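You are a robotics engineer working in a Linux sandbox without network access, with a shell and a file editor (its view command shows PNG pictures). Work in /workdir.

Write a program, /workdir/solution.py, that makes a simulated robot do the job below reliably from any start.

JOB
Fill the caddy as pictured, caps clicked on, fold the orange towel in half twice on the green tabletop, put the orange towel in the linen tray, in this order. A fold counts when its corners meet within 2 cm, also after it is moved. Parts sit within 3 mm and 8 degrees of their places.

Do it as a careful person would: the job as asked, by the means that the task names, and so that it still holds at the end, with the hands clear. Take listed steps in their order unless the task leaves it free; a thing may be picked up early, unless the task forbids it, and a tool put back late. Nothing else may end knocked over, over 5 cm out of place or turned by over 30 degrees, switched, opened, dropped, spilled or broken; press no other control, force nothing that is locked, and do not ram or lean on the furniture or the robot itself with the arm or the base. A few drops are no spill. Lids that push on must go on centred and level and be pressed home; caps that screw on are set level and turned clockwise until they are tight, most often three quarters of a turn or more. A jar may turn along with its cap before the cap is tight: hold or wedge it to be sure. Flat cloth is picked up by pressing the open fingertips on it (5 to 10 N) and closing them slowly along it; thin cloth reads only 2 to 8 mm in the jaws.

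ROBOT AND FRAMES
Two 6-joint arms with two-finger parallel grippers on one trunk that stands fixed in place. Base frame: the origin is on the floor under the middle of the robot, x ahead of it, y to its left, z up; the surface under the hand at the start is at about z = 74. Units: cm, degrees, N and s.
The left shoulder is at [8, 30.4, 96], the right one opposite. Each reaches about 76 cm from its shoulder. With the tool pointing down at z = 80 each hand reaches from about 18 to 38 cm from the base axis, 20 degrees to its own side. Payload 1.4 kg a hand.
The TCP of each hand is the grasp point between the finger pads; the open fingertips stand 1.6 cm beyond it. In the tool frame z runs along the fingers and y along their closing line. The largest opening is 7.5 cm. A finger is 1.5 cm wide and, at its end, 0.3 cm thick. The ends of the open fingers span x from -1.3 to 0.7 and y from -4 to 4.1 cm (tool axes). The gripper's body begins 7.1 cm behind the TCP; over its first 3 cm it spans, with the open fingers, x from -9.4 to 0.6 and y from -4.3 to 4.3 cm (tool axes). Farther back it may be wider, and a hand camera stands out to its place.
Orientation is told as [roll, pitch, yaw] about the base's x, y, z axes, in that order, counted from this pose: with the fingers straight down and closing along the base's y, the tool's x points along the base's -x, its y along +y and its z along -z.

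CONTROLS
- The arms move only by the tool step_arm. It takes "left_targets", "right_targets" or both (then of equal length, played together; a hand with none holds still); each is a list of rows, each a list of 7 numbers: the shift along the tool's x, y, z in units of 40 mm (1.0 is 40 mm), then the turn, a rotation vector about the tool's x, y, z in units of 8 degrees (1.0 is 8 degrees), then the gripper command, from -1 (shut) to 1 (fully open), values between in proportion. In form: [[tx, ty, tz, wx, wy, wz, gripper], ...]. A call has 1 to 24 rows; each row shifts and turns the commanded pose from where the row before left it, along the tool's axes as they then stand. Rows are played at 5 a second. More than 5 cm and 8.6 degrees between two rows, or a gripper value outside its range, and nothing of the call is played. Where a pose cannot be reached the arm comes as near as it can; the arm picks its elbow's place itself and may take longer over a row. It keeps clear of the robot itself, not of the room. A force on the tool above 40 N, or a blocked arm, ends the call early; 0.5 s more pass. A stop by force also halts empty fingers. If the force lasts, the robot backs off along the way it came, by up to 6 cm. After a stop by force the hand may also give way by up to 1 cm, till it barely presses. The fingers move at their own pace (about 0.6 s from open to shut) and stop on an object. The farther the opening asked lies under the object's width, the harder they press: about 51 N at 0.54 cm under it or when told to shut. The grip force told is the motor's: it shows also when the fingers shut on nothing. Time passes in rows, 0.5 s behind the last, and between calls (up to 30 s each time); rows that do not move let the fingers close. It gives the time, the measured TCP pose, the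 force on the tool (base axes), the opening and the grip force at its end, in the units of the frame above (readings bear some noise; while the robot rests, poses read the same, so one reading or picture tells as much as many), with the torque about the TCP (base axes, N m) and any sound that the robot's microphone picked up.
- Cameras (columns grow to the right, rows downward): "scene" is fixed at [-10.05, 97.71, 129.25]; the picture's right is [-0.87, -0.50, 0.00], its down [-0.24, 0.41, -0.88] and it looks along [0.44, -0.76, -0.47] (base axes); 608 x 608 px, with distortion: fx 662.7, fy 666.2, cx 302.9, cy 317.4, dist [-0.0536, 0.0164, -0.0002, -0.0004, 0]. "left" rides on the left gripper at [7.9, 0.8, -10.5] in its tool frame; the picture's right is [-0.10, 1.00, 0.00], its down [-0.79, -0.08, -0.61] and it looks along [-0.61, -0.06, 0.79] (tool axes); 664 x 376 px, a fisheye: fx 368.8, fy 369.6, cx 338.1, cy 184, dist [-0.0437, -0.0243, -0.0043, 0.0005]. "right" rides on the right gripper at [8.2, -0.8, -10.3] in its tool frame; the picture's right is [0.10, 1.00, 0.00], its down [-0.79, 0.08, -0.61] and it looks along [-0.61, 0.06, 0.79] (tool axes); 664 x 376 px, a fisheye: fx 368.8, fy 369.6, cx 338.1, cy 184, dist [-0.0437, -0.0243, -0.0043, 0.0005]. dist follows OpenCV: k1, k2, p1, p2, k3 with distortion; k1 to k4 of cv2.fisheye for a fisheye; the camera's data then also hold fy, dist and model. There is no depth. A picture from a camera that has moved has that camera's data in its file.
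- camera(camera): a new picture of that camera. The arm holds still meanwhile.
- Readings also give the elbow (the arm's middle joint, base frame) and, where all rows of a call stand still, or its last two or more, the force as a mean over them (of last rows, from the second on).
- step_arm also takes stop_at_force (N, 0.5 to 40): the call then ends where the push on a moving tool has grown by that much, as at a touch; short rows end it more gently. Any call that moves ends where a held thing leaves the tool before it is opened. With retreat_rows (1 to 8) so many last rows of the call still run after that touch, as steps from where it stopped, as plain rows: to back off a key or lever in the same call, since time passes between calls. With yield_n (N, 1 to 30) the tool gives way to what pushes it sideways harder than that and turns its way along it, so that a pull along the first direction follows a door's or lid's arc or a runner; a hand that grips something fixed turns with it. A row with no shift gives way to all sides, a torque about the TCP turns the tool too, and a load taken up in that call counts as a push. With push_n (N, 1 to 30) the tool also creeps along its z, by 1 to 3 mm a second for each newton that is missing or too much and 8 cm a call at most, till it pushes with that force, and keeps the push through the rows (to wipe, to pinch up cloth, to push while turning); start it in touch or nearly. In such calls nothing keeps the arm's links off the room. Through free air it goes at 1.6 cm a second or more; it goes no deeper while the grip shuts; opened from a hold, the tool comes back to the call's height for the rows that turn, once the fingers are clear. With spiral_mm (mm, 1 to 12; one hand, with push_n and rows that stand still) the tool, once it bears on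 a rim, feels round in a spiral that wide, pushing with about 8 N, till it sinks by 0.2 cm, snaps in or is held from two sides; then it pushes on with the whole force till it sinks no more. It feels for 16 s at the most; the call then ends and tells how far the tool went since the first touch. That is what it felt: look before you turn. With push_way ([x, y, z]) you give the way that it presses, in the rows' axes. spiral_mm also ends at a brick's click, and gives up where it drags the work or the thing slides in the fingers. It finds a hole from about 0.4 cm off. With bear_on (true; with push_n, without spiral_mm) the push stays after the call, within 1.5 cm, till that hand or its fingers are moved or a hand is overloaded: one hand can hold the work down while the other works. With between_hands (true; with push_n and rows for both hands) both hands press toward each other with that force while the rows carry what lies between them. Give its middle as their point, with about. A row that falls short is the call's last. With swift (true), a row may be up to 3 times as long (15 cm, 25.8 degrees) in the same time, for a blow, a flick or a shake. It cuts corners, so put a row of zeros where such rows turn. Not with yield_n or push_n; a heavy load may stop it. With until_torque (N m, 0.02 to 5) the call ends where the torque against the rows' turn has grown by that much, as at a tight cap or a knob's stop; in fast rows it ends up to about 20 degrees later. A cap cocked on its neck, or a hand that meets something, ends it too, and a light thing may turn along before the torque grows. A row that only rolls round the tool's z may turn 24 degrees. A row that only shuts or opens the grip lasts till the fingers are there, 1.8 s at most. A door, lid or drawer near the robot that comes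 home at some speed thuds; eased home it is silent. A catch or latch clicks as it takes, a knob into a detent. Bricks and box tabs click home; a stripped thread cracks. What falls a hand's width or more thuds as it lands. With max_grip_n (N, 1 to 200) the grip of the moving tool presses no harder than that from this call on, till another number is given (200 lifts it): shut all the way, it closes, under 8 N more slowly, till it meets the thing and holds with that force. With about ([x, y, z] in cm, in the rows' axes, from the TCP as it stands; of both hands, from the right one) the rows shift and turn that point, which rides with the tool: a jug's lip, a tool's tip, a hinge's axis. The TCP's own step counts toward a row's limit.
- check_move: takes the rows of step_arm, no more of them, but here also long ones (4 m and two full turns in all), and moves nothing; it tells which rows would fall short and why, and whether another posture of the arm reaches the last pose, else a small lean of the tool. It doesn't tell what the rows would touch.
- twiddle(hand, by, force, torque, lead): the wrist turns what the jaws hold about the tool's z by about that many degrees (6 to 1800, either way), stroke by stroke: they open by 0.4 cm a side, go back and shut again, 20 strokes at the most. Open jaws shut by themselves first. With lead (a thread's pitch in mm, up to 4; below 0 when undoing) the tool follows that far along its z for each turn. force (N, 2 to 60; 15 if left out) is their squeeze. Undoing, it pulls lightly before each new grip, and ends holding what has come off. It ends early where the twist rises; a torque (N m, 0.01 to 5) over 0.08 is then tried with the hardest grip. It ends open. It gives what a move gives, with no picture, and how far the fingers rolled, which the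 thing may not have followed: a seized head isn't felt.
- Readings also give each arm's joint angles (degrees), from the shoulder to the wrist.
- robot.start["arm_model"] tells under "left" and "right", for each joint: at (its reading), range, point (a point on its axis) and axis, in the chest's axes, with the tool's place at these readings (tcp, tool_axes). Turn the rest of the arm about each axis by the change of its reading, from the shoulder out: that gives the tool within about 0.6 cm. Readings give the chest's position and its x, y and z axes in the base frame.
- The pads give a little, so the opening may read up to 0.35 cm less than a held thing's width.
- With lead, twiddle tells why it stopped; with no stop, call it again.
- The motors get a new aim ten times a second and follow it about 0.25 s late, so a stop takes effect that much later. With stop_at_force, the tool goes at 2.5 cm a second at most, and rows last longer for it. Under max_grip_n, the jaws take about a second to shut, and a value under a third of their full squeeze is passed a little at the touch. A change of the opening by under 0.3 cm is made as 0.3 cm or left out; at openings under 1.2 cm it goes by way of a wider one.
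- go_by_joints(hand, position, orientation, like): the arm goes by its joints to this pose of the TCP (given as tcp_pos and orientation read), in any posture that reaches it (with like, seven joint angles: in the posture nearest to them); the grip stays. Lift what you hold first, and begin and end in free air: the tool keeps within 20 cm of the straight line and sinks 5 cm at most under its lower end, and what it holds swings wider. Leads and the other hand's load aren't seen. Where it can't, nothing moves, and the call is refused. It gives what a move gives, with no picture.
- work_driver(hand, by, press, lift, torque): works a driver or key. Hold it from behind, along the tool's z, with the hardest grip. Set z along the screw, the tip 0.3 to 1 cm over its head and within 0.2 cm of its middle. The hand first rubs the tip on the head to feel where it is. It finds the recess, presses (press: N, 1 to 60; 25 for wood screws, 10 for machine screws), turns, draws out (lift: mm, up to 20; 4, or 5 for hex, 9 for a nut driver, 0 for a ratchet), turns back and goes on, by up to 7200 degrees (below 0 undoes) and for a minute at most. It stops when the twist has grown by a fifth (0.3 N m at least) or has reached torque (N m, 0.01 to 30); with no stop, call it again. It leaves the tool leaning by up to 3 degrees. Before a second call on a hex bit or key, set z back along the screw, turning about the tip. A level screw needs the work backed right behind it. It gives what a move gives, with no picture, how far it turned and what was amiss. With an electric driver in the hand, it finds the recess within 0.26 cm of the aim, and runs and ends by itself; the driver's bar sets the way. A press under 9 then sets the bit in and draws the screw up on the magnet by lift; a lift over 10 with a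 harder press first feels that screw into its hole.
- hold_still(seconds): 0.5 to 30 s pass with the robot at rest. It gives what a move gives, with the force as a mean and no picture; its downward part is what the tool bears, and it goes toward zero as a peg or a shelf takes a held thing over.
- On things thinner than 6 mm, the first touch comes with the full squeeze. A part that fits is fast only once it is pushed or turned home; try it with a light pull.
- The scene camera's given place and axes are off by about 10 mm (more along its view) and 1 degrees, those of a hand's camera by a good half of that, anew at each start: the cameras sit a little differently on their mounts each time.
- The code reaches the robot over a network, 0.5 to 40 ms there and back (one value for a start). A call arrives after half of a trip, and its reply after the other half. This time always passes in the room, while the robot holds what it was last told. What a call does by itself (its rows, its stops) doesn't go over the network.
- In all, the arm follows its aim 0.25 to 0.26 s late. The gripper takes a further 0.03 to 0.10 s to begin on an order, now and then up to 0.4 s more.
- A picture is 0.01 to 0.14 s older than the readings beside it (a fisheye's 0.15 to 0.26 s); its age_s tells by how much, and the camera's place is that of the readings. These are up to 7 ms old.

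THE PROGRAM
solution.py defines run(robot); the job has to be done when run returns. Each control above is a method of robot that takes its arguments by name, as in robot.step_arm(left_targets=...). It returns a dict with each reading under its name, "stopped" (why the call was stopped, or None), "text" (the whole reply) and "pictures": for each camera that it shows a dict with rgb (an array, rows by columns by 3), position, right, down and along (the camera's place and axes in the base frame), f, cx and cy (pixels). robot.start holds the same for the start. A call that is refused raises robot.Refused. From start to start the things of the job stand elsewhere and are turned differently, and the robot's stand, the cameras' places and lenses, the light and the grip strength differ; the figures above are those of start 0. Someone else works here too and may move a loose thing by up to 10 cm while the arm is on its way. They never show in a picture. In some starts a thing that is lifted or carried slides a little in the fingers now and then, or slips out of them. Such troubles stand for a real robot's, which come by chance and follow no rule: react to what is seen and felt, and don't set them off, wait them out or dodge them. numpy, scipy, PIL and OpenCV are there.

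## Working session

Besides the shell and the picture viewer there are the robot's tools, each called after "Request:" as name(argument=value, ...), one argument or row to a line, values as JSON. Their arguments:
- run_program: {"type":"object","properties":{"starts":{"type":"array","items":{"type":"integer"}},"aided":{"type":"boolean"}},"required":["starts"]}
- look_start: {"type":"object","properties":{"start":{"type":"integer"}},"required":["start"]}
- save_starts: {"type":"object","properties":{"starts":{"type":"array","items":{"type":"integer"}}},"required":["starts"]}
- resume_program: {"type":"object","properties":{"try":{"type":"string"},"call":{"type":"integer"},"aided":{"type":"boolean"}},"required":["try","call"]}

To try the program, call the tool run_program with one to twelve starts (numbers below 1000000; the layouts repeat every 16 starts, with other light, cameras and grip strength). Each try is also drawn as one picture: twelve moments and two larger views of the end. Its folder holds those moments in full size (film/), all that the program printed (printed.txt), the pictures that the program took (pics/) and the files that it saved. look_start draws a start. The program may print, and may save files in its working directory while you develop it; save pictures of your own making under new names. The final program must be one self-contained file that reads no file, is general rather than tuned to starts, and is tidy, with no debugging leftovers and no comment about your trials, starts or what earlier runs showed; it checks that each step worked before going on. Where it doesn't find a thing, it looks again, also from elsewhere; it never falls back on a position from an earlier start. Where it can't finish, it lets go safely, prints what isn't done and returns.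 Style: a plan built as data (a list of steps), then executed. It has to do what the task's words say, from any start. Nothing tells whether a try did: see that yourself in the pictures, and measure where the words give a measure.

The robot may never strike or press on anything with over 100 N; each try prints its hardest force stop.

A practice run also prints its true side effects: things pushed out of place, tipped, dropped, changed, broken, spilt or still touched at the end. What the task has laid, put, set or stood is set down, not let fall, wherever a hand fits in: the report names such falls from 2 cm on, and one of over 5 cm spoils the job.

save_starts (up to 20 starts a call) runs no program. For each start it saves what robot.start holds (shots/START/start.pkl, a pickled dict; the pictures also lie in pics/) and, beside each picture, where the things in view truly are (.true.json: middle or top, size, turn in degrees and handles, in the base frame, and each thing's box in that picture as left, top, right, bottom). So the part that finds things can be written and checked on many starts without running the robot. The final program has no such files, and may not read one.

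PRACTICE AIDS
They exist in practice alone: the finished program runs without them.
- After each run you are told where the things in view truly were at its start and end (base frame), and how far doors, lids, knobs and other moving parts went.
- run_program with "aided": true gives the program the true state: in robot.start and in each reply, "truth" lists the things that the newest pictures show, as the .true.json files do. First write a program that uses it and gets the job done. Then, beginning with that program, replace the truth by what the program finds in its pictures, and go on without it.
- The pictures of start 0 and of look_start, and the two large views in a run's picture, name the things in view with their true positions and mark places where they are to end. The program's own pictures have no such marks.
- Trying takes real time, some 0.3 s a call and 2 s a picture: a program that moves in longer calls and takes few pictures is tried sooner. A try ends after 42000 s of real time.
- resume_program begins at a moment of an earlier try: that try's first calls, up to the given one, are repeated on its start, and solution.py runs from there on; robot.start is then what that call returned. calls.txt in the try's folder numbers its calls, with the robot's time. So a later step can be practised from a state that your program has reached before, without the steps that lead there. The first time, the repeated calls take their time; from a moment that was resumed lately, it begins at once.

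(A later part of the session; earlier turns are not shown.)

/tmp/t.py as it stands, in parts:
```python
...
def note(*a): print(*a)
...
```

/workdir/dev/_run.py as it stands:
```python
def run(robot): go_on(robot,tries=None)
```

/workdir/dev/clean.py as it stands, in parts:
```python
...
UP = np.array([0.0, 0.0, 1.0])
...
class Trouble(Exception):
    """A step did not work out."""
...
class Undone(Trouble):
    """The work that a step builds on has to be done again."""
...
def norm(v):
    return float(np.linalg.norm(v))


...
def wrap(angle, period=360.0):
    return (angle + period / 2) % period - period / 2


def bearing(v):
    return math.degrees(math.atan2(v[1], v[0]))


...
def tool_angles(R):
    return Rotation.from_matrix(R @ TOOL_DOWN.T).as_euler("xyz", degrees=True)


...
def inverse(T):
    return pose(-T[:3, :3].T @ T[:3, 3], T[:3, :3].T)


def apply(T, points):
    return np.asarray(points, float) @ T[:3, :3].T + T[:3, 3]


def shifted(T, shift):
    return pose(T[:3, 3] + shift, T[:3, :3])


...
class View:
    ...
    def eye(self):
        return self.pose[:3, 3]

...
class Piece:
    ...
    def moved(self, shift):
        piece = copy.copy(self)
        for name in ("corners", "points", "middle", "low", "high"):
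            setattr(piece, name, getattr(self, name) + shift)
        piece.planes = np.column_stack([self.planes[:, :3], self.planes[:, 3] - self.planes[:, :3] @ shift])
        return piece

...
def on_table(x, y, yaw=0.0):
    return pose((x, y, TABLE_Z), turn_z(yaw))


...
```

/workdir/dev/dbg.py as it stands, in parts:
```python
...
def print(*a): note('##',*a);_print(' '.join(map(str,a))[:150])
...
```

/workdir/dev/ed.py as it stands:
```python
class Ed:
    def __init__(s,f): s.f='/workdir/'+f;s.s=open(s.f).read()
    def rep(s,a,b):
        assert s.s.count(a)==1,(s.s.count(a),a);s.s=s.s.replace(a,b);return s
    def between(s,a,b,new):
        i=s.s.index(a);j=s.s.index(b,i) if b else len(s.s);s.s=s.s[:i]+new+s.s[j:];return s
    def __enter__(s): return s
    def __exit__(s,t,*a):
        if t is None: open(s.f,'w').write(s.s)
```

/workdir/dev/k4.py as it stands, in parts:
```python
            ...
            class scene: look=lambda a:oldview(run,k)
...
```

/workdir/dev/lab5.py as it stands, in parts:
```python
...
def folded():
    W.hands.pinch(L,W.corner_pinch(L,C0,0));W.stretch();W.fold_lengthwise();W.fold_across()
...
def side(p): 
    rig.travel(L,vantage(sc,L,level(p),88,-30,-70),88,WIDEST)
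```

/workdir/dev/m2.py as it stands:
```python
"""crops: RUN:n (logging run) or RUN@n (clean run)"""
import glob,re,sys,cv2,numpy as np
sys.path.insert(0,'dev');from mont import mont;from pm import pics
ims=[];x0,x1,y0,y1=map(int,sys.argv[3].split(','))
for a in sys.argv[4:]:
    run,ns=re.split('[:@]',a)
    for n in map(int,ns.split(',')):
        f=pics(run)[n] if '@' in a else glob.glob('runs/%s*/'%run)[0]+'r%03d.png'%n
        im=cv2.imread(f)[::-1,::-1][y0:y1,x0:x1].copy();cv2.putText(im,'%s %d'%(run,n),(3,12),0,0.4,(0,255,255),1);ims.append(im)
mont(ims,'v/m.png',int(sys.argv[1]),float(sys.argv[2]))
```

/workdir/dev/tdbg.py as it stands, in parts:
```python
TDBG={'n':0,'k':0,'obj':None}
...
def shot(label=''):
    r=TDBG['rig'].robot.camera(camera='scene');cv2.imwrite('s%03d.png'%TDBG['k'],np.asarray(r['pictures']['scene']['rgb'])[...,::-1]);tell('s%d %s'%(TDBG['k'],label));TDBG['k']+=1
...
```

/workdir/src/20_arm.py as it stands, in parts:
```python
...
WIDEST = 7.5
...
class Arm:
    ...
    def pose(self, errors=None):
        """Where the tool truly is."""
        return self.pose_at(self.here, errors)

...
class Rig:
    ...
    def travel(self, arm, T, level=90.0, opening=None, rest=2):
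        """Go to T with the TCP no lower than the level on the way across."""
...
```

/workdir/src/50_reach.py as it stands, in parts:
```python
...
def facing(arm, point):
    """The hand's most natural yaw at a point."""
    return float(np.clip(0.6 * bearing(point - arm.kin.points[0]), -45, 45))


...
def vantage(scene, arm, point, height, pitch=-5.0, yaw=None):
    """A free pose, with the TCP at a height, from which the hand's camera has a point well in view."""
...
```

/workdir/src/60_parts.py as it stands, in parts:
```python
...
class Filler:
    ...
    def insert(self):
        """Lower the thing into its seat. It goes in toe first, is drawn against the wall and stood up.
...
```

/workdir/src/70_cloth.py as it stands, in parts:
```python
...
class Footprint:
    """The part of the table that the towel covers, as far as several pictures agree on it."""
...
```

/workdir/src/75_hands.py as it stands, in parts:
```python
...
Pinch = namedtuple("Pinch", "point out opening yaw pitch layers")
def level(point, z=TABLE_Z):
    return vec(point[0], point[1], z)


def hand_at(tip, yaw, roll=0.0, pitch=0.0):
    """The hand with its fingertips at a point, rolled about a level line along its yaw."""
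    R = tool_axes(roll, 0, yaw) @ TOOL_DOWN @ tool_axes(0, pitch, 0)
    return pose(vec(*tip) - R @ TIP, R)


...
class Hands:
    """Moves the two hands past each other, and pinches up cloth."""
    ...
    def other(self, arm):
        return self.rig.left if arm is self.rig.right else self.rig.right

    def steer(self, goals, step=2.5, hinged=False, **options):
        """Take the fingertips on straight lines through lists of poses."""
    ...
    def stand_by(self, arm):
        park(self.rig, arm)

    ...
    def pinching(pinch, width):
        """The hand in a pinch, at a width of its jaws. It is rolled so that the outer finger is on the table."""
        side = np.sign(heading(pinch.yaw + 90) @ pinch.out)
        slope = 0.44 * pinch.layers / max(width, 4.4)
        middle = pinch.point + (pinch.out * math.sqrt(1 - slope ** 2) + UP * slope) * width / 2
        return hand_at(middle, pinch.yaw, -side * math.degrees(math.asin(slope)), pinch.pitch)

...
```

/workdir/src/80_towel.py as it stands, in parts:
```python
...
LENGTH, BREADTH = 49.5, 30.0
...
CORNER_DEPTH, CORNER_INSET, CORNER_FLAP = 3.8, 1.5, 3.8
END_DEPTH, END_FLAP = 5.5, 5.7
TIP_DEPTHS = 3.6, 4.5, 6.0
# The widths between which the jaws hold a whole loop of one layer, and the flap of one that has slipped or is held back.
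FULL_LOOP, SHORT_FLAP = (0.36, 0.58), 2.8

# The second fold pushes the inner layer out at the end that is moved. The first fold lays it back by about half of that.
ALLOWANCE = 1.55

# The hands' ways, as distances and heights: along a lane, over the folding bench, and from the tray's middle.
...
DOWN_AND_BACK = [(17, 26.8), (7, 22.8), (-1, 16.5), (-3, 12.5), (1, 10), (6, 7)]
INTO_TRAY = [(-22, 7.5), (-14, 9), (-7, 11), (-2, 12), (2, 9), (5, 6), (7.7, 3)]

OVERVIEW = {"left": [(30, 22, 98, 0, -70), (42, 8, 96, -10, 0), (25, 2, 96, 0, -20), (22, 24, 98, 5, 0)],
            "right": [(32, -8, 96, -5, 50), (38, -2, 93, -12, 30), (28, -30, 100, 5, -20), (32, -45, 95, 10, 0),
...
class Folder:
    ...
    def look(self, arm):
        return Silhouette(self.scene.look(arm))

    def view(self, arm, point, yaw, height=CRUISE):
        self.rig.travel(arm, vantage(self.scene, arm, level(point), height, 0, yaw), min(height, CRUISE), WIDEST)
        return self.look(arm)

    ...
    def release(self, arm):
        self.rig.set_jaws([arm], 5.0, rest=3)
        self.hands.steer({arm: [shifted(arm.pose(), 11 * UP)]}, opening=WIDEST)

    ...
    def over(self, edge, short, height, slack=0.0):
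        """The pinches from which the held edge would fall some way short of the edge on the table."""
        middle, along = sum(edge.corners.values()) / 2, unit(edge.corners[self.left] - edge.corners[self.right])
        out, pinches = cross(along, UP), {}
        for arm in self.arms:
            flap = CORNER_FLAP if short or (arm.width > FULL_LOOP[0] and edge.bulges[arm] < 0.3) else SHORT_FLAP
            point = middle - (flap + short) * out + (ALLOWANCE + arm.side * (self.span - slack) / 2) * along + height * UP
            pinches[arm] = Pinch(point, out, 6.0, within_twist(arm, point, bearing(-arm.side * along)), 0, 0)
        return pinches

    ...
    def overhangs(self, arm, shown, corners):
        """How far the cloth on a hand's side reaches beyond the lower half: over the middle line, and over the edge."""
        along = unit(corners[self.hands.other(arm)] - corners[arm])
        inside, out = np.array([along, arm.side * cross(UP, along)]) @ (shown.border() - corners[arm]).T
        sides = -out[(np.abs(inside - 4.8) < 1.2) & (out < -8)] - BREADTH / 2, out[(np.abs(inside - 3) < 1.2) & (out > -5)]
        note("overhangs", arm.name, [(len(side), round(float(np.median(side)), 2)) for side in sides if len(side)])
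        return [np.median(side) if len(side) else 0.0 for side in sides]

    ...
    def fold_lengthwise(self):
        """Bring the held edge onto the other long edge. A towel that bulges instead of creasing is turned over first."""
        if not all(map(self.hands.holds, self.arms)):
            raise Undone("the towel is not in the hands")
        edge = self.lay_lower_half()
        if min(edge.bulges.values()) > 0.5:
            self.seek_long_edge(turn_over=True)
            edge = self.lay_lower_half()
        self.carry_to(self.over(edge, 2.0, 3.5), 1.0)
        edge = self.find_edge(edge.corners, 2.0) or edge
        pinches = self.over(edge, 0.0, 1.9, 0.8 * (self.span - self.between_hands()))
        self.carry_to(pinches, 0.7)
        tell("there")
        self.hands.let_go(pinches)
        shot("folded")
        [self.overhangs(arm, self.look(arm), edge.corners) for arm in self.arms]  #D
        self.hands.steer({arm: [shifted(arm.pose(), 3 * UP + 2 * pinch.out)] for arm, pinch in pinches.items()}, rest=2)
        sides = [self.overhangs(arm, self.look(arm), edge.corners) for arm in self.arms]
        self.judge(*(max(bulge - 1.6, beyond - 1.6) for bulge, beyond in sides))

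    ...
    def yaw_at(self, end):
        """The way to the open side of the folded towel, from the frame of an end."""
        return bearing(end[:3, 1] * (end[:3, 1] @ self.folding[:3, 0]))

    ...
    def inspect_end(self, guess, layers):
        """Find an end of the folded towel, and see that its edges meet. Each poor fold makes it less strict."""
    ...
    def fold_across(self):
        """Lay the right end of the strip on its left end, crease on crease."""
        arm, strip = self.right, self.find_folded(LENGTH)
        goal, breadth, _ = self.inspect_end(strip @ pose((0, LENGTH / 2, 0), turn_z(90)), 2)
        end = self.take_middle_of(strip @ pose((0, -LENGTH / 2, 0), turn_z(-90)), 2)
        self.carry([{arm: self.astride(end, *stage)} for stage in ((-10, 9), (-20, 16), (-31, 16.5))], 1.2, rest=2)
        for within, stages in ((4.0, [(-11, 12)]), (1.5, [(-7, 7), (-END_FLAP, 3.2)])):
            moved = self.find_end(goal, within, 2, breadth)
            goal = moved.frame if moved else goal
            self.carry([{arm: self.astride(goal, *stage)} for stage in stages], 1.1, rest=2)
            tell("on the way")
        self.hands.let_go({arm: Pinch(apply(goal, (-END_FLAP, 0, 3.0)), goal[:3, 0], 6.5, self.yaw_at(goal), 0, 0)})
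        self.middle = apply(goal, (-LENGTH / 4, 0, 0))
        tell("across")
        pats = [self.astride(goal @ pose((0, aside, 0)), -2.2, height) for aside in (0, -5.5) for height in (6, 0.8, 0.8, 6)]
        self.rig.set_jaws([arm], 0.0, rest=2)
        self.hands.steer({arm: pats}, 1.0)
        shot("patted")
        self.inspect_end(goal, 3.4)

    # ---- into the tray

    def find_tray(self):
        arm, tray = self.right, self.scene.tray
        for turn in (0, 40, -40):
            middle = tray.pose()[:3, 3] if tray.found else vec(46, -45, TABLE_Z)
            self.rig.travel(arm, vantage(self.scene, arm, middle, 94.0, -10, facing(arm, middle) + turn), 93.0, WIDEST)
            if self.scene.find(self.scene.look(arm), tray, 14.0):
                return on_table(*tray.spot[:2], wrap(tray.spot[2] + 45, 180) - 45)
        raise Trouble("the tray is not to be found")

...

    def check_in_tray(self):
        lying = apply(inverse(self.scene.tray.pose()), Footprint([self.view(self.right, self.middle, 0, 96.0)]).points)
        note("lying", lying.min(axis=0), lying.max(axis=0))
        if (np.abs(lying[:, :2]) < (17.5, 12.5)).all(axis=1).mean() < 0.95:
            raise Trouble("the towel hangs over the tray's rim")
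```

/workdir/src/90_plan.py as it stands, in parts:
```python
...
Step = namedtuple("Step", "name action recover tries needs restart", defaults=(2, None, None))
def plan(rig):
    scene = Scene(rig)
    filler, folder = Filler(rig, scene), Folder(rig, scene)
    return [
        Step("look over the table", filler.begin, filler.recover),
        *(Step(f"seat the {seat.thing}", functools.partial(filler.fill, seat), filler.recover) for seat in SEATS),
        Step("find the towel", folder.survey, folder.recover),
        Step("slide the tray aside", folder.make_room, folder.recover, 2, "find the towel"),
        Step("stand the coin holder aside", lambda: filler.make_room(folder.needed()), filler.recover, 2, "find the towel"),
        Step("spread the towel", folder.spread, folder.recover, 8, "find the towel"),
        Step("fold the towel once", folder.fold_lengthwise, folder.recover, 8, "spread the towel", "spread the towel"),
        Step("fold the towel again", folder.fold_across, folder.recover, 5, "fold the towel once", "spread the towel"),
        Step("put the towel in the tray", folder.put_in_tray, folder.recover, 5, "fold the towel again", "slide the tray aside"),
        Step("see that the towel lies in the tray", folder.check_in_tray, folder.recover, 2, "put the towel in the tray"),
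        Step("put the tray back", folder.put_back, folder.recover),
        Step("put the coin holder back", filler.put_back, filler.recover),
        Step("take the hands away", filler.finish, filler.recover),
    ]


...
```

View /workdir/v/m.png

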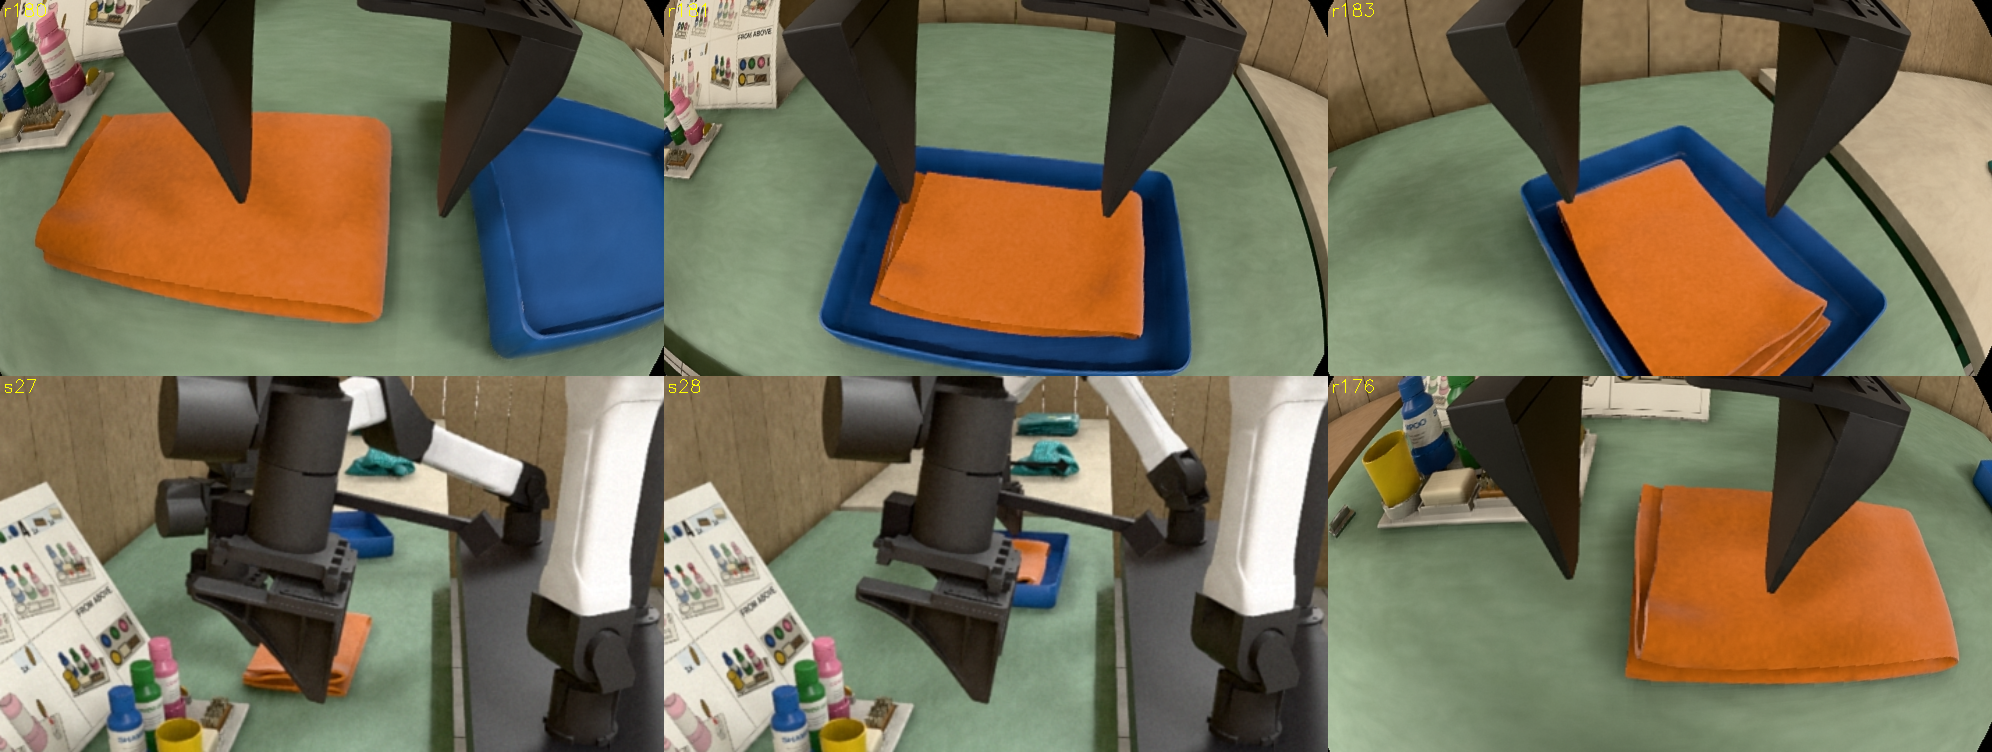

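```bash
cd /workdir && python3 dev/f3.py 077 078 082 083 084 085 086 087 088 089 091 | grep -v across; cat dev/f3.py
```

```text
runs/077_start50/log.txt
runs/078_start50/log.txt
  spine          along  0.3  0.5 -0.9  lat  0.2 -0.5 -0.3  up  1.0  1.3  2.7  xy 1.4 3d 2.8
  in tray        along  0.0  0.3 -1.1  lat -0.1 -0.9 -0.4  up  0.9  1.2  2.6  xy 1.5 3d 2.9
runs/082_start50/log.txt
runs/083_start64/log.txt
runs/084_start64/log.txt
runs/085_start50/log.txt
runs/086_start65/log.txt
  patted         along  0.6  0.5 -1.1  lat  0.2 -0.7 -0.6  up  0.8  1.3  2.0  xy 1.8 3d 2.4
  spine          along  0.5  0.5 -1.1  lat  0.1 -0.8 -0.9  up  0.8  1.3  2.0  xy 1.8 3d 2.4
  in tray        along -0.4 -0.2 -1.8  lat -0.4 -1.4 -1.2  up  0.8  1.2  2.2  xy 2.2 3d 3.1
runs/086_start67/log.txt
  patted         along  0.2  0.7 -0.9  lat -1.1 -1.2  0.3  up  0.6  1.3  1.5  xy 2.2 3d 2.2
  spine          along  0.3  0.7 -1.0  lat -1.2 -1.2  0.4  up  0.6  1.3  1.5  xy 2.3 3d 2.3
  in tray        along  0.1  0.4 -1.1  lat -0.8 -0.8  0.3  up  0.6  1.4  1.9  xy 1.9 3d 2.2
runs/087_start68/log.txt
  patted         along  1.2  1.5 -0.2  lat -0.4 -0.2 -0.3  up  0.5  1.0  1.8  xy 1.7 3d 1.9
  spine          along  1.2  1.4 -0.3  lat -0.3 -0.1 -0.3  up  0.5  1.0  1.8  xy 1.7 3d 2.0
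  in tray        along -0.1  0.1 -1.5  lat -0.0  0.2  0.3  up  0.6  1.1  1.8  xy 1.6 3d 2.4
runs/087_start74/log.txt
runs/088_start72/log.txt
  patted         along  1.1  1.3  0.2  lat -0.1  0.1 -0.1  up  0.5  1.1  2.0  xy 1.3 3d 2.0
  patted         along  0.8  0.9 -0.5  lat -0.5 -1.8  0.7  up  1.1  1.2  1.7  xy 2.8 3d 2.9
  spine          along  0.8  1.0 -0.7  lat -0.5 -1.8  0.6  up  1.1  1.2  1.8  xy 2.9 3d 3.0
  in tray        along -0.0  0.1 -1.7  lat -0.4 -1.7  1.1  up  1.2  1.3  1.6  xy 3.3 3d 3.3
runs/088_start75/log.txt
  patted         along  1.0  1.0 -0.7  lat -0.4 -0.5 -0.5  up  0.6  1.5  1.7  xy 1.7 3d 2.0
  spine          along  1.0  1.0 -0.7  lat -0.3 -0.4 -0.4  up  0.6  1.5  1.7  xy 1.7 3d 2.0
  in tray        along  0.1  0.3 -1.1  lat  0.0  0.1  0.2  up  0.6  1.4  1.7  xy 1.4 3d 2.0
runs/089_start73/log.txt
  patted         along  0.8  1.7 -0.1  lat -0.2 -0.3 -0.4  up  0.6  1.1  1.7  xy 1.8 3d 2.0
  spine          along  0.8  1.6 -0.2  lat -0.2 -0.2 -0.3  up  0.6  1.2  1.8  xy 1.8 3d 2.0
  in tray        along  0.5  0.8 -0.9  lat -0.4 -0.2  0.1  up  0.6  1.3  1.7  xy 1.7 3d 1.9
runs/089_start76/log.txt
  patted         along  0.5  0.3 -0.6  lat  0.1  0.6  0.5  up  0.6  1.3  2.0  xy 1.2 3d 2.1
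  spine          along  0.5  0.4 -0.5  lat  0.2  0.6  0.7  up  0.6  1.3  1.9  xy 1.2 3d 2.1
  in tray        along  0.3  0.1 -1.0  lat -0.2  0.5  0.8  up  0.5  1.5  1.9  xy 1.6 3d 2.3
runs/089_start78/log.txt
  patted         along  0.4  1.4 -0.3  lat  0.3 -0.6 -0.1  up  0.6  1.7  1.7  xy 1.8 3d 2.3
  spine          along  0.4  1.3 -0.5  lat  0.3 -0.5 -0.1  up  0.5  1.7  1.6  xy 1.8 3d 2.2
  in tray        along -0.0  0.3 -1.1  lat  0.2 -0.1  0.3  up  0.6  1.7  1.6  xy 1.5 3d 2.0
runs/089_start79/log.txt
  patted         along  1.2  0.7  0.1  lat -0.1  0.4 -0.9  up  0.8  1.2  2.0  xy 1.4 3d 2.2
  spine          along  1.2  0.8  0.1  lat -0.1  0.3 -0.9  up  0.8  1.2  2.0  xy 1.4 3d 2.2
  in tray        along  0.6  0.6 -0.2  lat -0.2 -0.0 -0.8  up  0.8  1.4  2.0  xy 1.1 3d 2.2
runs/091_start108/log.txt
  patted         along  0.9  1.1 -0.5  lat -0.1 -0.2 -0.4  up  0.6  1.7  1.7  xy 1.6 3d 2.0
  spine          along  0.8  1.0 -0.6  lat -0.2 -0.3 -0.3  up  0.6  1.8  1.7  xy 1.6 3d 2.1
  in tray        along -1.6 -1.0 -2.4  lat  0.5  0.3  0.3  up  0.3  1.6  1.6  xy 2.4 3d 2.9
runs/091_start85/log.txt
  patted         along  1.4  1.3  0.9  lat -0.2 -0.2 -0.0  up  0.4  1.0  1.9  xy 1.4 3d 2.1
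  spine          along  1.4  1.4  0.7  lat -0.2 -0.1 -0.0  up  0.4  1.0  2.0  xy 1.4 3d 2.1
  in tray        along  0.7  0.9  0.2  lat -0.2  0.1  0.0  up  0.5  1.1  2.0  xy 0.9 3d 2.0
runs/091_start87/log.txt
  patted         along  1.2  1.0 -0.1  lat -0.5 -1.2 -1.2  up  0.8  1.2  2.6  xy 1.6 3d 2.9
  spine          along  1.2  1.0 -0.2  lat -0.5 -1.2 -1.1  up  0.8  1.2  2.6  xy 1.6 3d 2.8
  in tray        along  1.0  1.1 -0.1  lat -0.6 -1.4 -1.3  up  0.9  1.3  2.7  xy 1.8 3d 3.0
runs/091_start88/log.txt
  patted         along  0.8  1.3 -1.0  lat  0.2 -0.6 -1.9  up  1.0  1.3  4.5  xy 2.8 3d 5.0
  spine          along  0.8  1.2  0.1  lat  0.2 -0.6 -0.9  up  1.0  1.2  1.8  xy 1.4 3d 2.0
  in tray        along  0.2  0.9 -0.4  lat -0.3 -1.0 -1.0  up  0.9  1.3  2.2  xy 1.3 3d 2.5
"""corner offsets (along/lateral/up from the bottom corner) per stage; order: 2nd, 3rd, top"""
import glob,re,sys,numpy as np
from scipy.spatial.distance import pdist
exec(open('dev/f1.py').read().split('for f in')[0])
ORD={'start50':(0,3,2,1),'start64':(3,0,1,2),'start70':(3,0,1,2),'start65':(0,3,2,1),'start67':(3,0,1,2)}
for f in sorted(sum((glob.glob('runs/%s*/log.txt'%a) for a in sys.argv[1:]),[])):
    L=open(f).read().splitlines();order=ORD.get(f.split('/')[1][4:]);al=np.array([0,1.,0]);print(f)
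    for l in L:
        m=re.search(r'rectangle \[.*?\] \[(.*?)\]',l)
        if m: al=np.array(m.group(1).split(),float);al*=np.sign(al[1])
        m=re.search(r'\] tray \[.*?\] (-?[\d.]+)',l)
        if m: ta=np.radians(float(m.group(1)))
        p=parse(l)
        if not p: continue
        C,HL,HR=p
        if re.search(r'\] there ',l):
            (t0,b0),(t1,b1)=[sorted(np.argsort(np.linalg.norm(C-H[:3],axis=1))[:2],key=lambda k:-C[k,2]) for H in (HL,HR)];order=(b0,t0,t1,b1)
        if pdist(C[:,:2]).max()<6 and order:
            a=-np.array([np.cos(ta),np.sin(ta),0]) if 'tray' in l else al;o=np.cross(a,[0,0,1]);D=C[list(order[1:])]-C[order[0]]
            g=lambda v:' '.join('%4.1f'%x for x in v)
            print('  %-14s along %s  lat %s  up %s  xy %.1f 3d %.1f'%(re.search(r'\] (?:s\d+ )?([a-z ]*)',l).group(1),g(D@a),g(D@o),g(D[:,2]),pdist(C[:,:2]).max(),pdist(C).max()))
```

```bash
cd /workdir && python3 dev/m2.py 4 0.75 0,664,0,376 091_start87:163,164,165,166 091_start88:157,158,159,160 091_start108:127,128,129,130 091_start85:152,153,154,155
```

```text
(no output)
```

View /workdir/v/m.png

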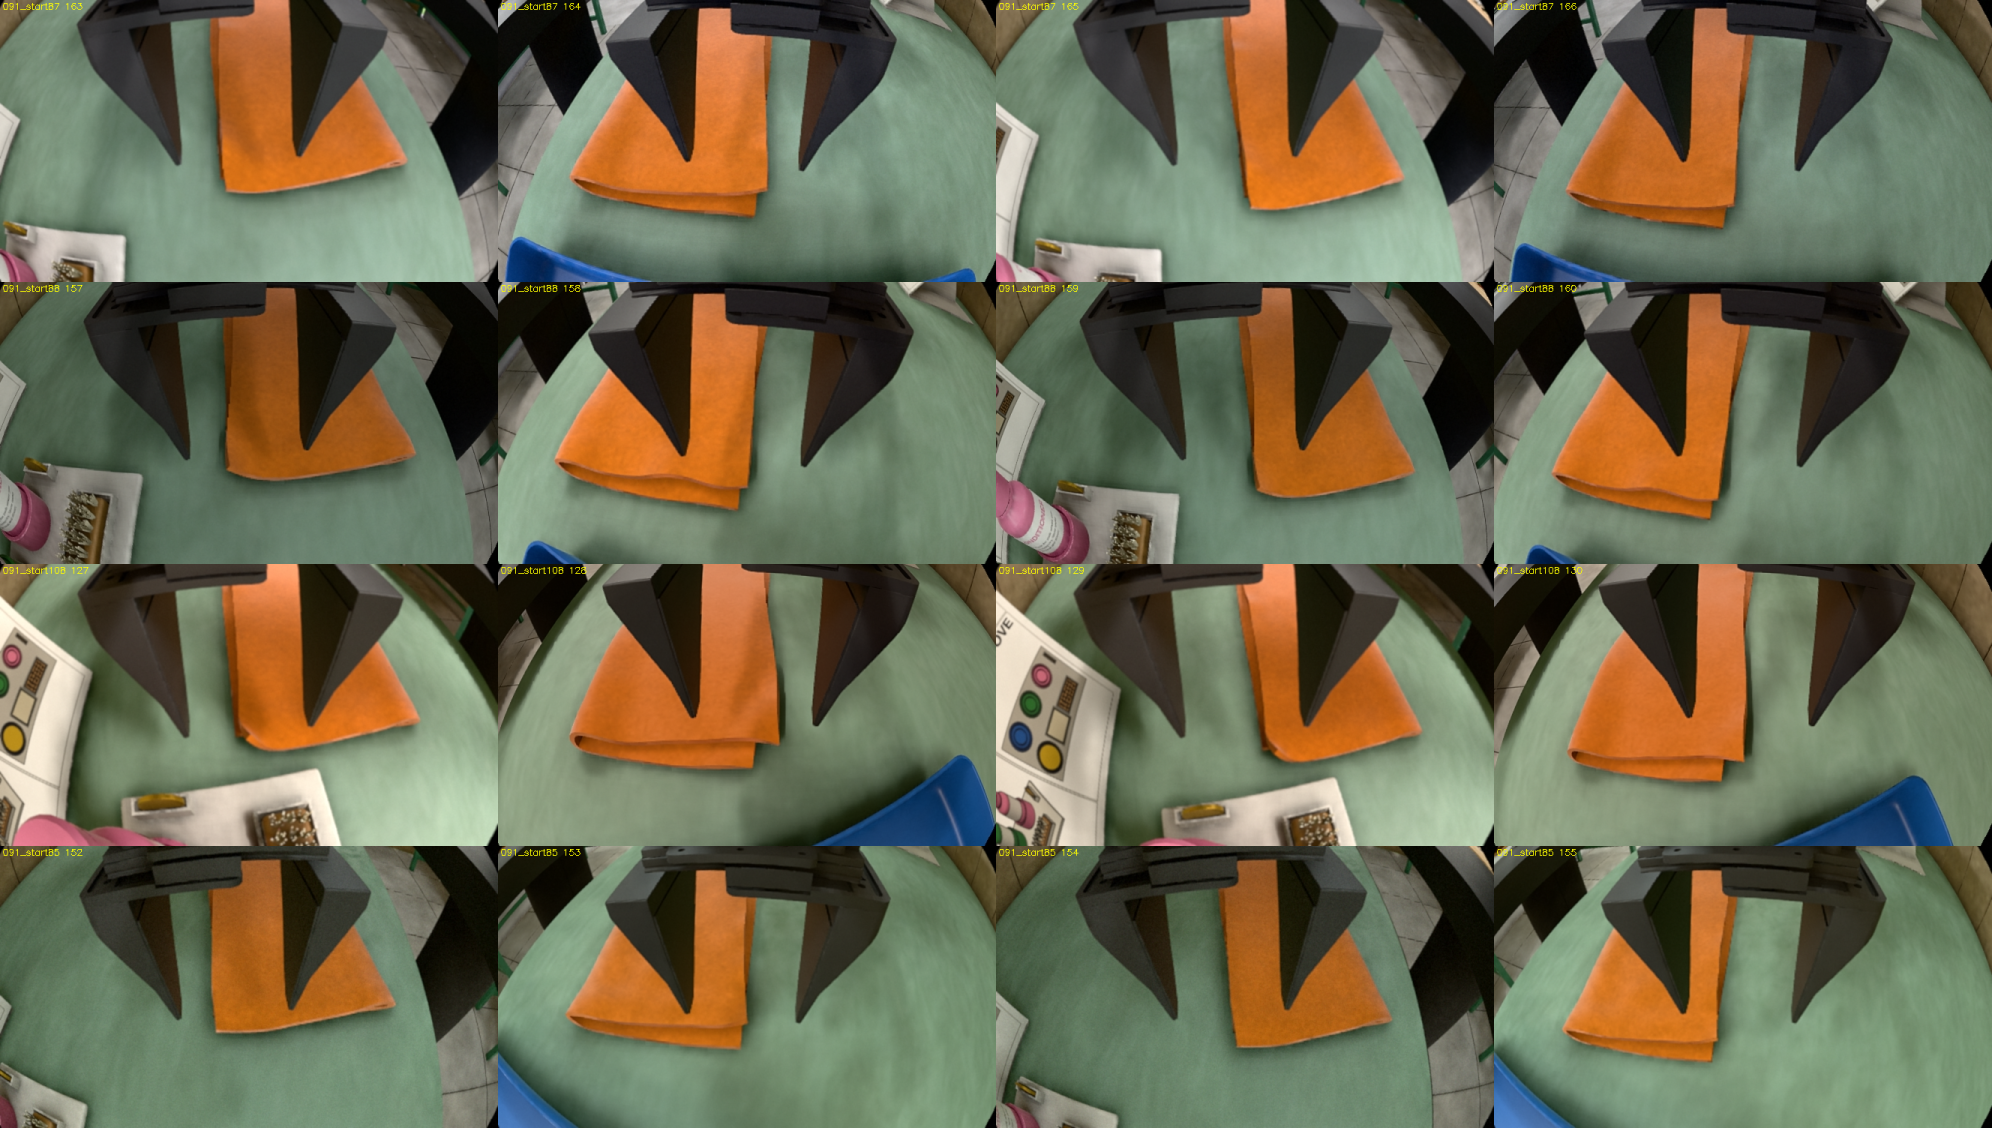

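```bash
cd /workdir && cat > dev/mc2.py <<'EOF'
import subprocess,re,numpy as np,itertools,sys
L=subprocess.run('python3 dev/f3.py '+' '.join(sys.argv[1:]),shell=True,capture_output=True,text=True).stdout.splitlines()
def v(l): return np.array(re.findall(r'-?\d+\.\d',l)[:6],float)
T=np.array([v(l) for l in L if 'spine' in l and abs(v(l)[4]-v(l)[5])<2])
S=np.array([v(b)-v(a) for a,b in zip(L,L[1:]) if 'spine' in a and 'tray' in b])
np.set_printoptions(precision=2,suppress=True)
print(len(T),T.mean(0),T.std(0),len(S),S.mean(0),S.std(0))
r=np.random.default_rng(0);N=40000
t=r.multivariate_normal(T.mean(0),np.cov(T.T)+0.01*np.eye(6),N);s=S[r.integers(len(S),size=N)]+0.12*r.normal(size=(N,6))
def sp(x):
    P=np.concatenate([np.zeros((N,1,2)),x.reshape(N,2,3).transpose(0,2,1)],1);return np.linalg.norm(P[:,None]-P[:,:,None],axis=-1).max((1,2))
for a,e,l in itertools.product((-0.2,0,0.2,0.4),(-0.2,0,0.2,0.4),(0,0.3)):
    d=np.array([a,e-a,e,0,l,l]);A,B=sp(t+d),sp(t+s+d)
    print(a,e,l,'table %.3f tray %.3f any %.3f'%((A>2).mean(),(B>2).mean(),((A>2)|(B>2)).mean()))
EOF
python3 dev/mc2.py 087 088 089 091
```

```text
10 [ 0.93  1.11 -0.21 -0.11 -0.25 -0.36] [0.31 0.33 0.4  0.25 0.47 0.5 ] 11 [-0.76 -0.72 -0.67 -0.    0.1   0.27] [0.6  0.56 0.48 0.32 0.32 0.29]
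-0.2 -0.2 0 table 0.207 tray 0.320 any 0.362
-0.2 -0.2 0.3 table 0.201 tray 0.339 any 0.376
-0.2 0 0 table 0.221 tray 0.288 any 0.345
-0.2 0 0.3 table 0.210 tray 0.299 any 0.349
-0.2 0.2 0 table 0.270 tray 0.279 any 0.369
-0.2 0.2 0.3 table 0.253 tray 0.283 any 0.364
-0.2 0.4 0 table 0.368 tray 0.297 any 0.448
-0.2 0.4 0.3 table 0.352 tray 0.293 any 0.439
0 -0.2 0 table 0.149 tray 0.289 any 0.323
0 -0.2 0.3 table 0.145 tray 0.316 any 0.346
0 0 0 table 0.131 tray 0.229 any 0.265
0 0 0.3 table 0.121 tray 0.251 any 0.280
0 0.2 0 table 0.148 tray 0.198 any 0.250
0 0.2 0.3 table 0.134 tray 0.210 any 0.253
0 0.4 0 table 0.209 tray 0.191 any 0.287
0 0.4 0.3 table 0.188 tray 0.195 any 0.278
0.2 -0.2 0 table 0.194 tray 0.321 any 0.376
0.2 -0.2 0.3 table 0.185 tray 0.352 any 0.397
0.2 0 0 table 0.114 tray 0.227 any 0.264
0.2 0 0.3 table 0.109 tray 0.257 any 0.287
0.2 0.2 0 table 0.093 tray 0.165 any 0.201
0.2 0.2 0.3 table 0.082 tray 0.187 any 0.216
0.2 0.4 0 table 0.114 tray 0.136 any 0.191
0.2 0.4 0.3 table 0.097 tray 0.148 any 0.193
0.4 -0.2 0 table 0.343 tray 0.412 any 0.513
0.4 -0.2 0.3 table 0.331 tray 0.444 any 0.530
0.4 0 0 table 0.198 tray 0.286 any 0.355
0.4 0 0.3 table 0.190 tray 0.319 any 0.378
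0.4 0.2 0 table 0.118 tray 0.190 any 0.241
0.4 0.2 0.3 table 0.113 tray 0.221 any 0.265
0.4 0.4 0 table 0.096 tray 0.129 any 0.182
0.4 0.4 0.3 table 0.085 tray 0.152 any 0.196
```

```bash
cd /workdir && cat > /tmp/e.py <<'EOF'
import sys; sys.path.insert(0,'dev')
from ed import Ed
with Ed('src/80_towel.py') as e:
    e.rep('END_DEPTH, END_FLAP = 5.5, 5.7','END_DEPTH, END_FLAP = 5.5, 5.35')
    e.rep('(0.36, 0.58), 2.8','(0.35, 0.58), 2.7')
    e.rep('''# The second fold pushes the inner layer out at the end that is moved. The first fold lays it back by about half of that.
ALLOWANCE = 1.55
''','''# The second fold pushes the inner layer out at the end that is moved. The first fold lays it back by about half of that,
# and a little askew, since the cloth then springs round.
ALLOWANCE, SKEW = 1.7, 0.3
''')
    e.rep('''            point = middle - (flap + short) * out + (ALLOWANCE + arm.side * (self.span - slack) / 2) * along + height * UP
''','''            aside = (self.span - slack) / 2 * along + SKEW * out
            point = middle - (flap + short) * out + ALLOWANCE * along + arm.side * aside + height * UP
''')
    e.rep('''        [self.overhangs(arm, self.look(arm), edge.corners) for arm in self.arms]  #D
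''','')
    e.rep('3 * UP + 2 * pinch.out','3 * UP + 3 * pinch.out')
    e.rep('''            goal = moved.frame if moved else goal
''','''            goal = moved.frame @ pose((0, -0.2, 0)) if moved else goal
''')
    e.rep('''        self.inspect_end(goal, 3.4)
''','''        self.inspect_end(goal, 3.4)
        self.inspect_corner(self.left, on_table(*apply(goal, (0, -BREADTH / 4, 0))[:2], self.yaw_at(goal)))

    def inspect_corner(self, arm, guess):
        """Look at the four corners from outside, and see that they meet. The guess has x towards the open side."""
        self.hands.stand_by(self.hands.other(arm))
        for beyond, pitch in ((4, 10), (8, 0), (0, 22)):
            place = vantage(self.scene, arm, apply(guess, (beyond, 0, 1.5)), 85.0, pitch, bearing(guess[:3, 0]) - 90)
            self.rig.travel(arm, place, 86.0, WIDEST)
            self.look(arm)
            note("stack", arm.name, beyond, guess[:2, 3], round(bearing(guess[:3, 0]), 1), tool_angles(place[:3, :3]))
''')
    e.between('''    def check_in_tray(self):''',None,'''    def take_out(self, tray):
        """Lift the towel out of the tray by its top layer, and put it back on the table."""
        arm = self.right
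        pinch = Pinch(apply(tray, (-8, 0, 2.6)), tray[:3, 0], WIDEST, self.yaw_at(tray), 0, 0)
        self.rig.travel(arm, shifted(Hands.pinching(pinch, WIDEST), 3 * UP), 86.0, WIDEST)
        if not self.hands.pinch(arm, pinch):
            raise Trouble("the fingers missed the towel")
        tips = [apply(tray, (-8, 0, 30)), *apply(self.folding, OUT_OF_TRAY)]
        self.middle = level(tips[-2])
        self.hands.steer({arm: [hand_at(tip, facing(arm, tip)) for tip in tips]}, 2.0, rest=2)
        self.release(arm)
        shot("taken out")

    def check_in_tray(self):
        """See that the towel lies inside the tray and is still folded. If not, take it out to fold it anew."""
        tray = self.scene.tray.pose()
        tray = on_table(*tray[:2, 3], wrap(bearing(tray[:3, 0]) + 45, 180) - 45)
        lying = apply(inverse(tray), Footprint([self.view(self.right, self.middle, 0, 96.0)]).points)
        note("lying", lying.min(axis=0), lying.max(axis=0))
        try:
            if (np.abs(lying[:, :2]) < (17.5, 12.5)).all(axis=1).mean() < 0.95:
                raise Undone("the towel hangs over the tray's rim")
            self.inspect_corner(self.right, on_table(*apply(tray, (-12.8, 8.3, 0))[:2], self.yaw_at(tray)))
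            if not TDBG.setdefault("forced", 0):  #D
                TDBG["forced"] = 1  #D
                raise Undone("forced")  #D
        except Undone:
            self.take_out(tray)
            raise
''')
    e.rep('''(5, 6), (7.7, 3)]
''','''(5, 6), (7.7, 3)]
OUT_OF_TRAY = [(4, -10, 48), (2, 18, 42), (5, 16, 24), (8, 10, 4)]
''')
with Ed('src/90_plan.py') as e:
    e.rep('''        Step("see that the towel lies in the tray", folder.check_in_tray, folder.recover, 2, "put the towel in the tray"),''',
    '''        Step("see that it lies folded", folder.check_in_tray, folder.recover, 5, "put the towel in the tray", "slide the tray aside"),''')
EOF
python3 /tmp/e.py; sed -n 150,350p src/20_arm.py
```

```text
                return False
        return True

    def along(self, poses, start=None):
        """Joint angles for a run of poses."""
        path = [self.here if start is None else start]
        for T in poses:
            path.append(self.joints_for(T, path[-1], -1.0))
            if path[-1] is None:
                raise Trouble(f"the {self.name} hand cannot reach {T[:3, 3].round(1)}")
        return path[1:]

    def line(self, T, step=3.0, start=None):
        """A straight path to T, from here or from the end of another path."""
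        first = self.pose() if start is None else self.pose_at(start)
        count = steps_between(first, T, step)
        return self.along([blend(first, T, (i + 1) / count) for i in range(count)], start)

    def swing(self, T, start=None):
        """A path to T on which all joints turn evenly."""
        start = self.here if start is None else start
        end = self.joints_for(T)
        if end is None:
            raise Trouble(f"the {self.name} hand cannot reach {T[:3, 3].round(1)}")
        count = max(steps_between(self.pose_at(start), T, 3.6), math.ceil(np.abs(end - start).max() / 9))
        return [start + (end - start) * (i + 1) / count for i in range(count)]

    def creep(self, T, point, step):
        """A short path that brings a point of the tool to its place at T.

        A joint that turns back jumps, so none does for a small gain: the tool leans a little instead.
        """
        start, goal = self.here, self.along([T])[0]
        need = goal - start
        held = (need * self.way < 0) & (np.abs(need) < self.WORTH_TURNING)
        low, high = np.where(held & (self.way > 0), -1e-4, -60.0), np.where(held & (self.way < 0), 1e-4, 60.0)
        _, _, axes = self.kin.chain(goal)
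        J = np.vstack([self.kin.levers(goal, point) * [[1], [1], [0.6]], 3.0 * axes.T])
        change = lsq_linear(J, J @ need, (low, high)).x
        change[(change * self.way < 0) & (np.abs(change) < 0.12)] = 0
        count = steps_between(self.pose(), T, step)
        return [start + change * (i + 1) / count for i in range(count)]

    def aims(self, path, push):
        """Where to aim the joints along a path: ahead by their friction, and by their spring for a push."""
        aims, before, aim = [], self.here, self.aim
        for q, pushing in zip(path, np.linspace(self.push, push, len(path) + 1)[1:]):
            moving = np.abs(q - before) > 0.025
            way = np.where(moving, np.sign(q - before), self.way).astype(int)
            self.lead = np.where(way == self.way, self.lead, self.lag[way + 1, range(6)])
            spring = np.degrees(pushing @ self.kin.levers(q, PAD) / 100 / self.STIFFNESS)
            wanted = q + self.SLACK * way + self.lead + spring
            aim = wanted if pushing.any() or self.push.any() else np.where(moving, wanted, aim)
            aims.append(np.clip(aim, self.kin.limits[:, 0] + 0.3, self.kin.limits[:, 1] - 0.3))
            self.way, self.push, self.goal, before = way, pushing, q, np.where(moving, q, before)
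        return aims

    def astray(self):
        """Whether the tool stands far from where it was sent."""
        gap = difference(self.kin.forward(self.goal), self.kin.forward(self.q))
        return norm(gap[:3]) > 4.0 or math.degrees(norm(gap[3:])) > 14

    def rows_needed(self, old, new):
        for parts in itertools.count(1):
            poses = [self.kin.forward(q) for q in np.linspace(old, new, parts + 1)]
            gaps = [difference(b, a) for a, b in zip(poses, poses[1:])]
            if all(norm(gap[:3]) < 4.6 and math.degrees(norm(gap[3:])) < 8.0 for gap in gaps):
                return parts

    def row(self, aim, opening):
        step = difference(inverse(self.kin.forward(self.aim)) @ self.kin.forward(aim), np.eye(4))
        self.aim, self.opening = aim, opening
        return np.r_[step[:3] / 4, np.degrees(step[3:]) / 8, np.clip(2 * opening / WIDEST - 1, -1, 1)].tolist()

    def learn_lag(self, moved):
        """Note how far each joint has stayed behind its aim."""
        seen, usual = self.aim - self.q, self.lag[self.way + 1, range(6)]
        self.lead = np.clip(seen, usual - 0.9, usual + 0.9)
        for joint in np.flatnonzero((np.abs(moved) > 1.5) & (self.way != 0)):
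            self.lag[self.way[joint] + 1, joint] += 0.12 * (self.lead[joint] - usual[joint])


class Rig:
    """Moves the robot."""

    def __init__(self, robot):
        self.robot, self.heard = robot, ""
        self.arms = self.left, self.right = [Arm(name, robot.start) for name in HANDS]

    def take(self, reply):
        self.heard += str(reply.get("heard") or "")
        for arm in self.arms:
            before = arm.q
            arm.read(reply)
            arm.travelled += norm(arm.q - before)

    def settle(self, arm):
        """In free air, give an arm whose aim is unknown a known one again, about where it stands."""
        for shift in ((0, 0, 0), (0, 0, 2), (-3, 0, 0), (2, 0, -1)):
            T = shifted(arm.kin.forward(arm.q), shift)
            aim = arm.kin.solve(T, arm.q, 0.3)
            if aim is None or not arm.adrift:
                continue
            try:
                reply = self.robot.go_by_joints(hand=arm.name, position=T[:3, 3].tolist(),
                                                orientation=tool_angles(T[:3, :3]).tolist(),
                                                like=np.insert(aim, 2, 0.0).tolist())
            except self.robot.Refused:
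                note("refused", __import__("sys").exc_info()[1])
                continue
            self.take(reply)
            arm.adrift = bool(reply["stopped"])
            arm.restart(arm.q if arm.adrift else aim)

    def send(self, rows, **options):
        """Play each arm's rows. After an early stop the arms are aimed at where they stand."""
        count = len(next(iter(rows.values())))
        for first in range(0, count, 24):
            reply = self.robot.step_arm(**{f"{arm.name}_targets": rows[arm][first:first + 24] for arm in rows}, **options)
            self.take(reply)
            astray = "out of reach" in reply["text"] or (first + 24 >= count and any(arm.astray() for arm in rows))
            if astray:  #D
                note("ASTRAY", [line for line in reply["text"].splitlines() if "reach" in line], [arm.aim - arm.q for arm in rows])
            if reply["stopped"] or astray:
                for arm in rows:
                    arm.restart(arm.q)
                    arm.adrift = True
                raise Stopped(reply["stopped"] or "the arm did not follow")

    def play(self, paths, opening=None, push=(0, 0, 0), rest=0, **options):
        """Run the arms along their paths, while the jaws go to an opening and the push grows to a force."""
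        count = max(len(path) for path in paths.values())
        began = {arm: arm.q for arm in paths}
        plans = {}
        for arm, path in paths.items():
            aims = arm.aims(list(path) + [path[-1]] * (count - len(path)), vec(*push))
            openings = np.linspace(arm.opening, arm.opening if opening is None else opening, count + 1)[1:]
            plans[arm] = list(zip(aims, openings))
        rows = {arm: [] for arm in paths}
        for i in range(count + rest):
            steps = {arm: (arm.aim, *plan[min(i, count - 1)]) for arm, plan in plans.items()}
            parts = max(arm.rows_needed(old, aim) for arm, (old, aim, _) in steps.items())
            for arm, (old, aim, width) in steps.items():
                rows[arm] += [arm.row(old + (aim - old) * (k + 1) / parts, width) for k in range(parts)]
        self.send(rows, **options)
        for arm in paths:
            if not arm.push.any():
                arm.learn_lag(arm.q - began[arm])

    def move(self, arm, T, step=3.0, **options):
        self.play({arm: arm.line(T, step)}, **options)

    def set_jaws(self, arms, opening, rows=1, rest=1, **options):
        """Open or shut the jaws with the aims left as they are."""
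        widths = {arm: [*np.linspace(arm.opening, opening, rows + 1)[1:], *[opening] * rest] for arm in arms}
        try:
            self.send({arm: [arm.row(arm.aim, width) for width in widths[arm]] for arm in arms}, **options)
        except Stopped:
            if opening == 0 or any(abs(arm.width - opening) > 0.6 for arm in arms):
                raise

    def creep(self, arm, T, point=PAD, step=0.4, **options):
        self.play({arm: arm.creep(T, point, step)}, **options)

    def trim(self, arm, T, point=PAD, within=0.1, tries=2):
        """Work off what friction has left of the way to T."""
        for _ in range(tries):
            if norm((apply(T, point) - apply(arm.pose(), point)) * (1, 1, 0.4)) > within:
                self.creep(arm, T, point)

    def rise(self, arm, level):
        """Lift the hand to a level, straight up at first."""
        now = arm.pose()
        if now[2, 3] < level - 0.5:
            path = arm.line(self.raised(arm, now, min(level, now[2, 3] + 5)), 2.0)
            self.play({arm: path + arm.line(self.raised(arm, now, level), 3.0, path[-1])})
        self.settle(arm)

    def travel(self, arm, T, level=90.0, opening=None, rest=2):
        """Go to T with the TCP no lower than the level on the way across."""
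        if arm.adrift:
            self.rise(arm, level)
        now, path = arm.pose(), []
        if now[2, 3] < level - 0.5:
            path = arm.line(self.raised(arm, now, level))
        over = self.raised(arm, T, level)
        path += arm.swing(over, path[-1] if path else None)
        if over[2, 3] > T[2, 3]:
            path += arm.line(T, 2.5, path[-1])
        self.play({arm: path}, opening, rest=rest)

    @staticmethod
    def raised(arm, T, level):
        """A pose that the arm reaches straight above T, drawn in and leant if need be."""
        high = shifted(T, max(0.0, level - T[2, 3]) * UP)
        outward = unit((T[:3, 3] - arm.kin.points[0]) * (1, 1, 0))
        for lean in range(0, 40, 4):
            leant = nudged(high, np.r_[0, 0, 0, math.radians(lean) * cross(outward, UP)])
            if arm.reaches(leant, margin=2.0):
                return leant
        return high
```

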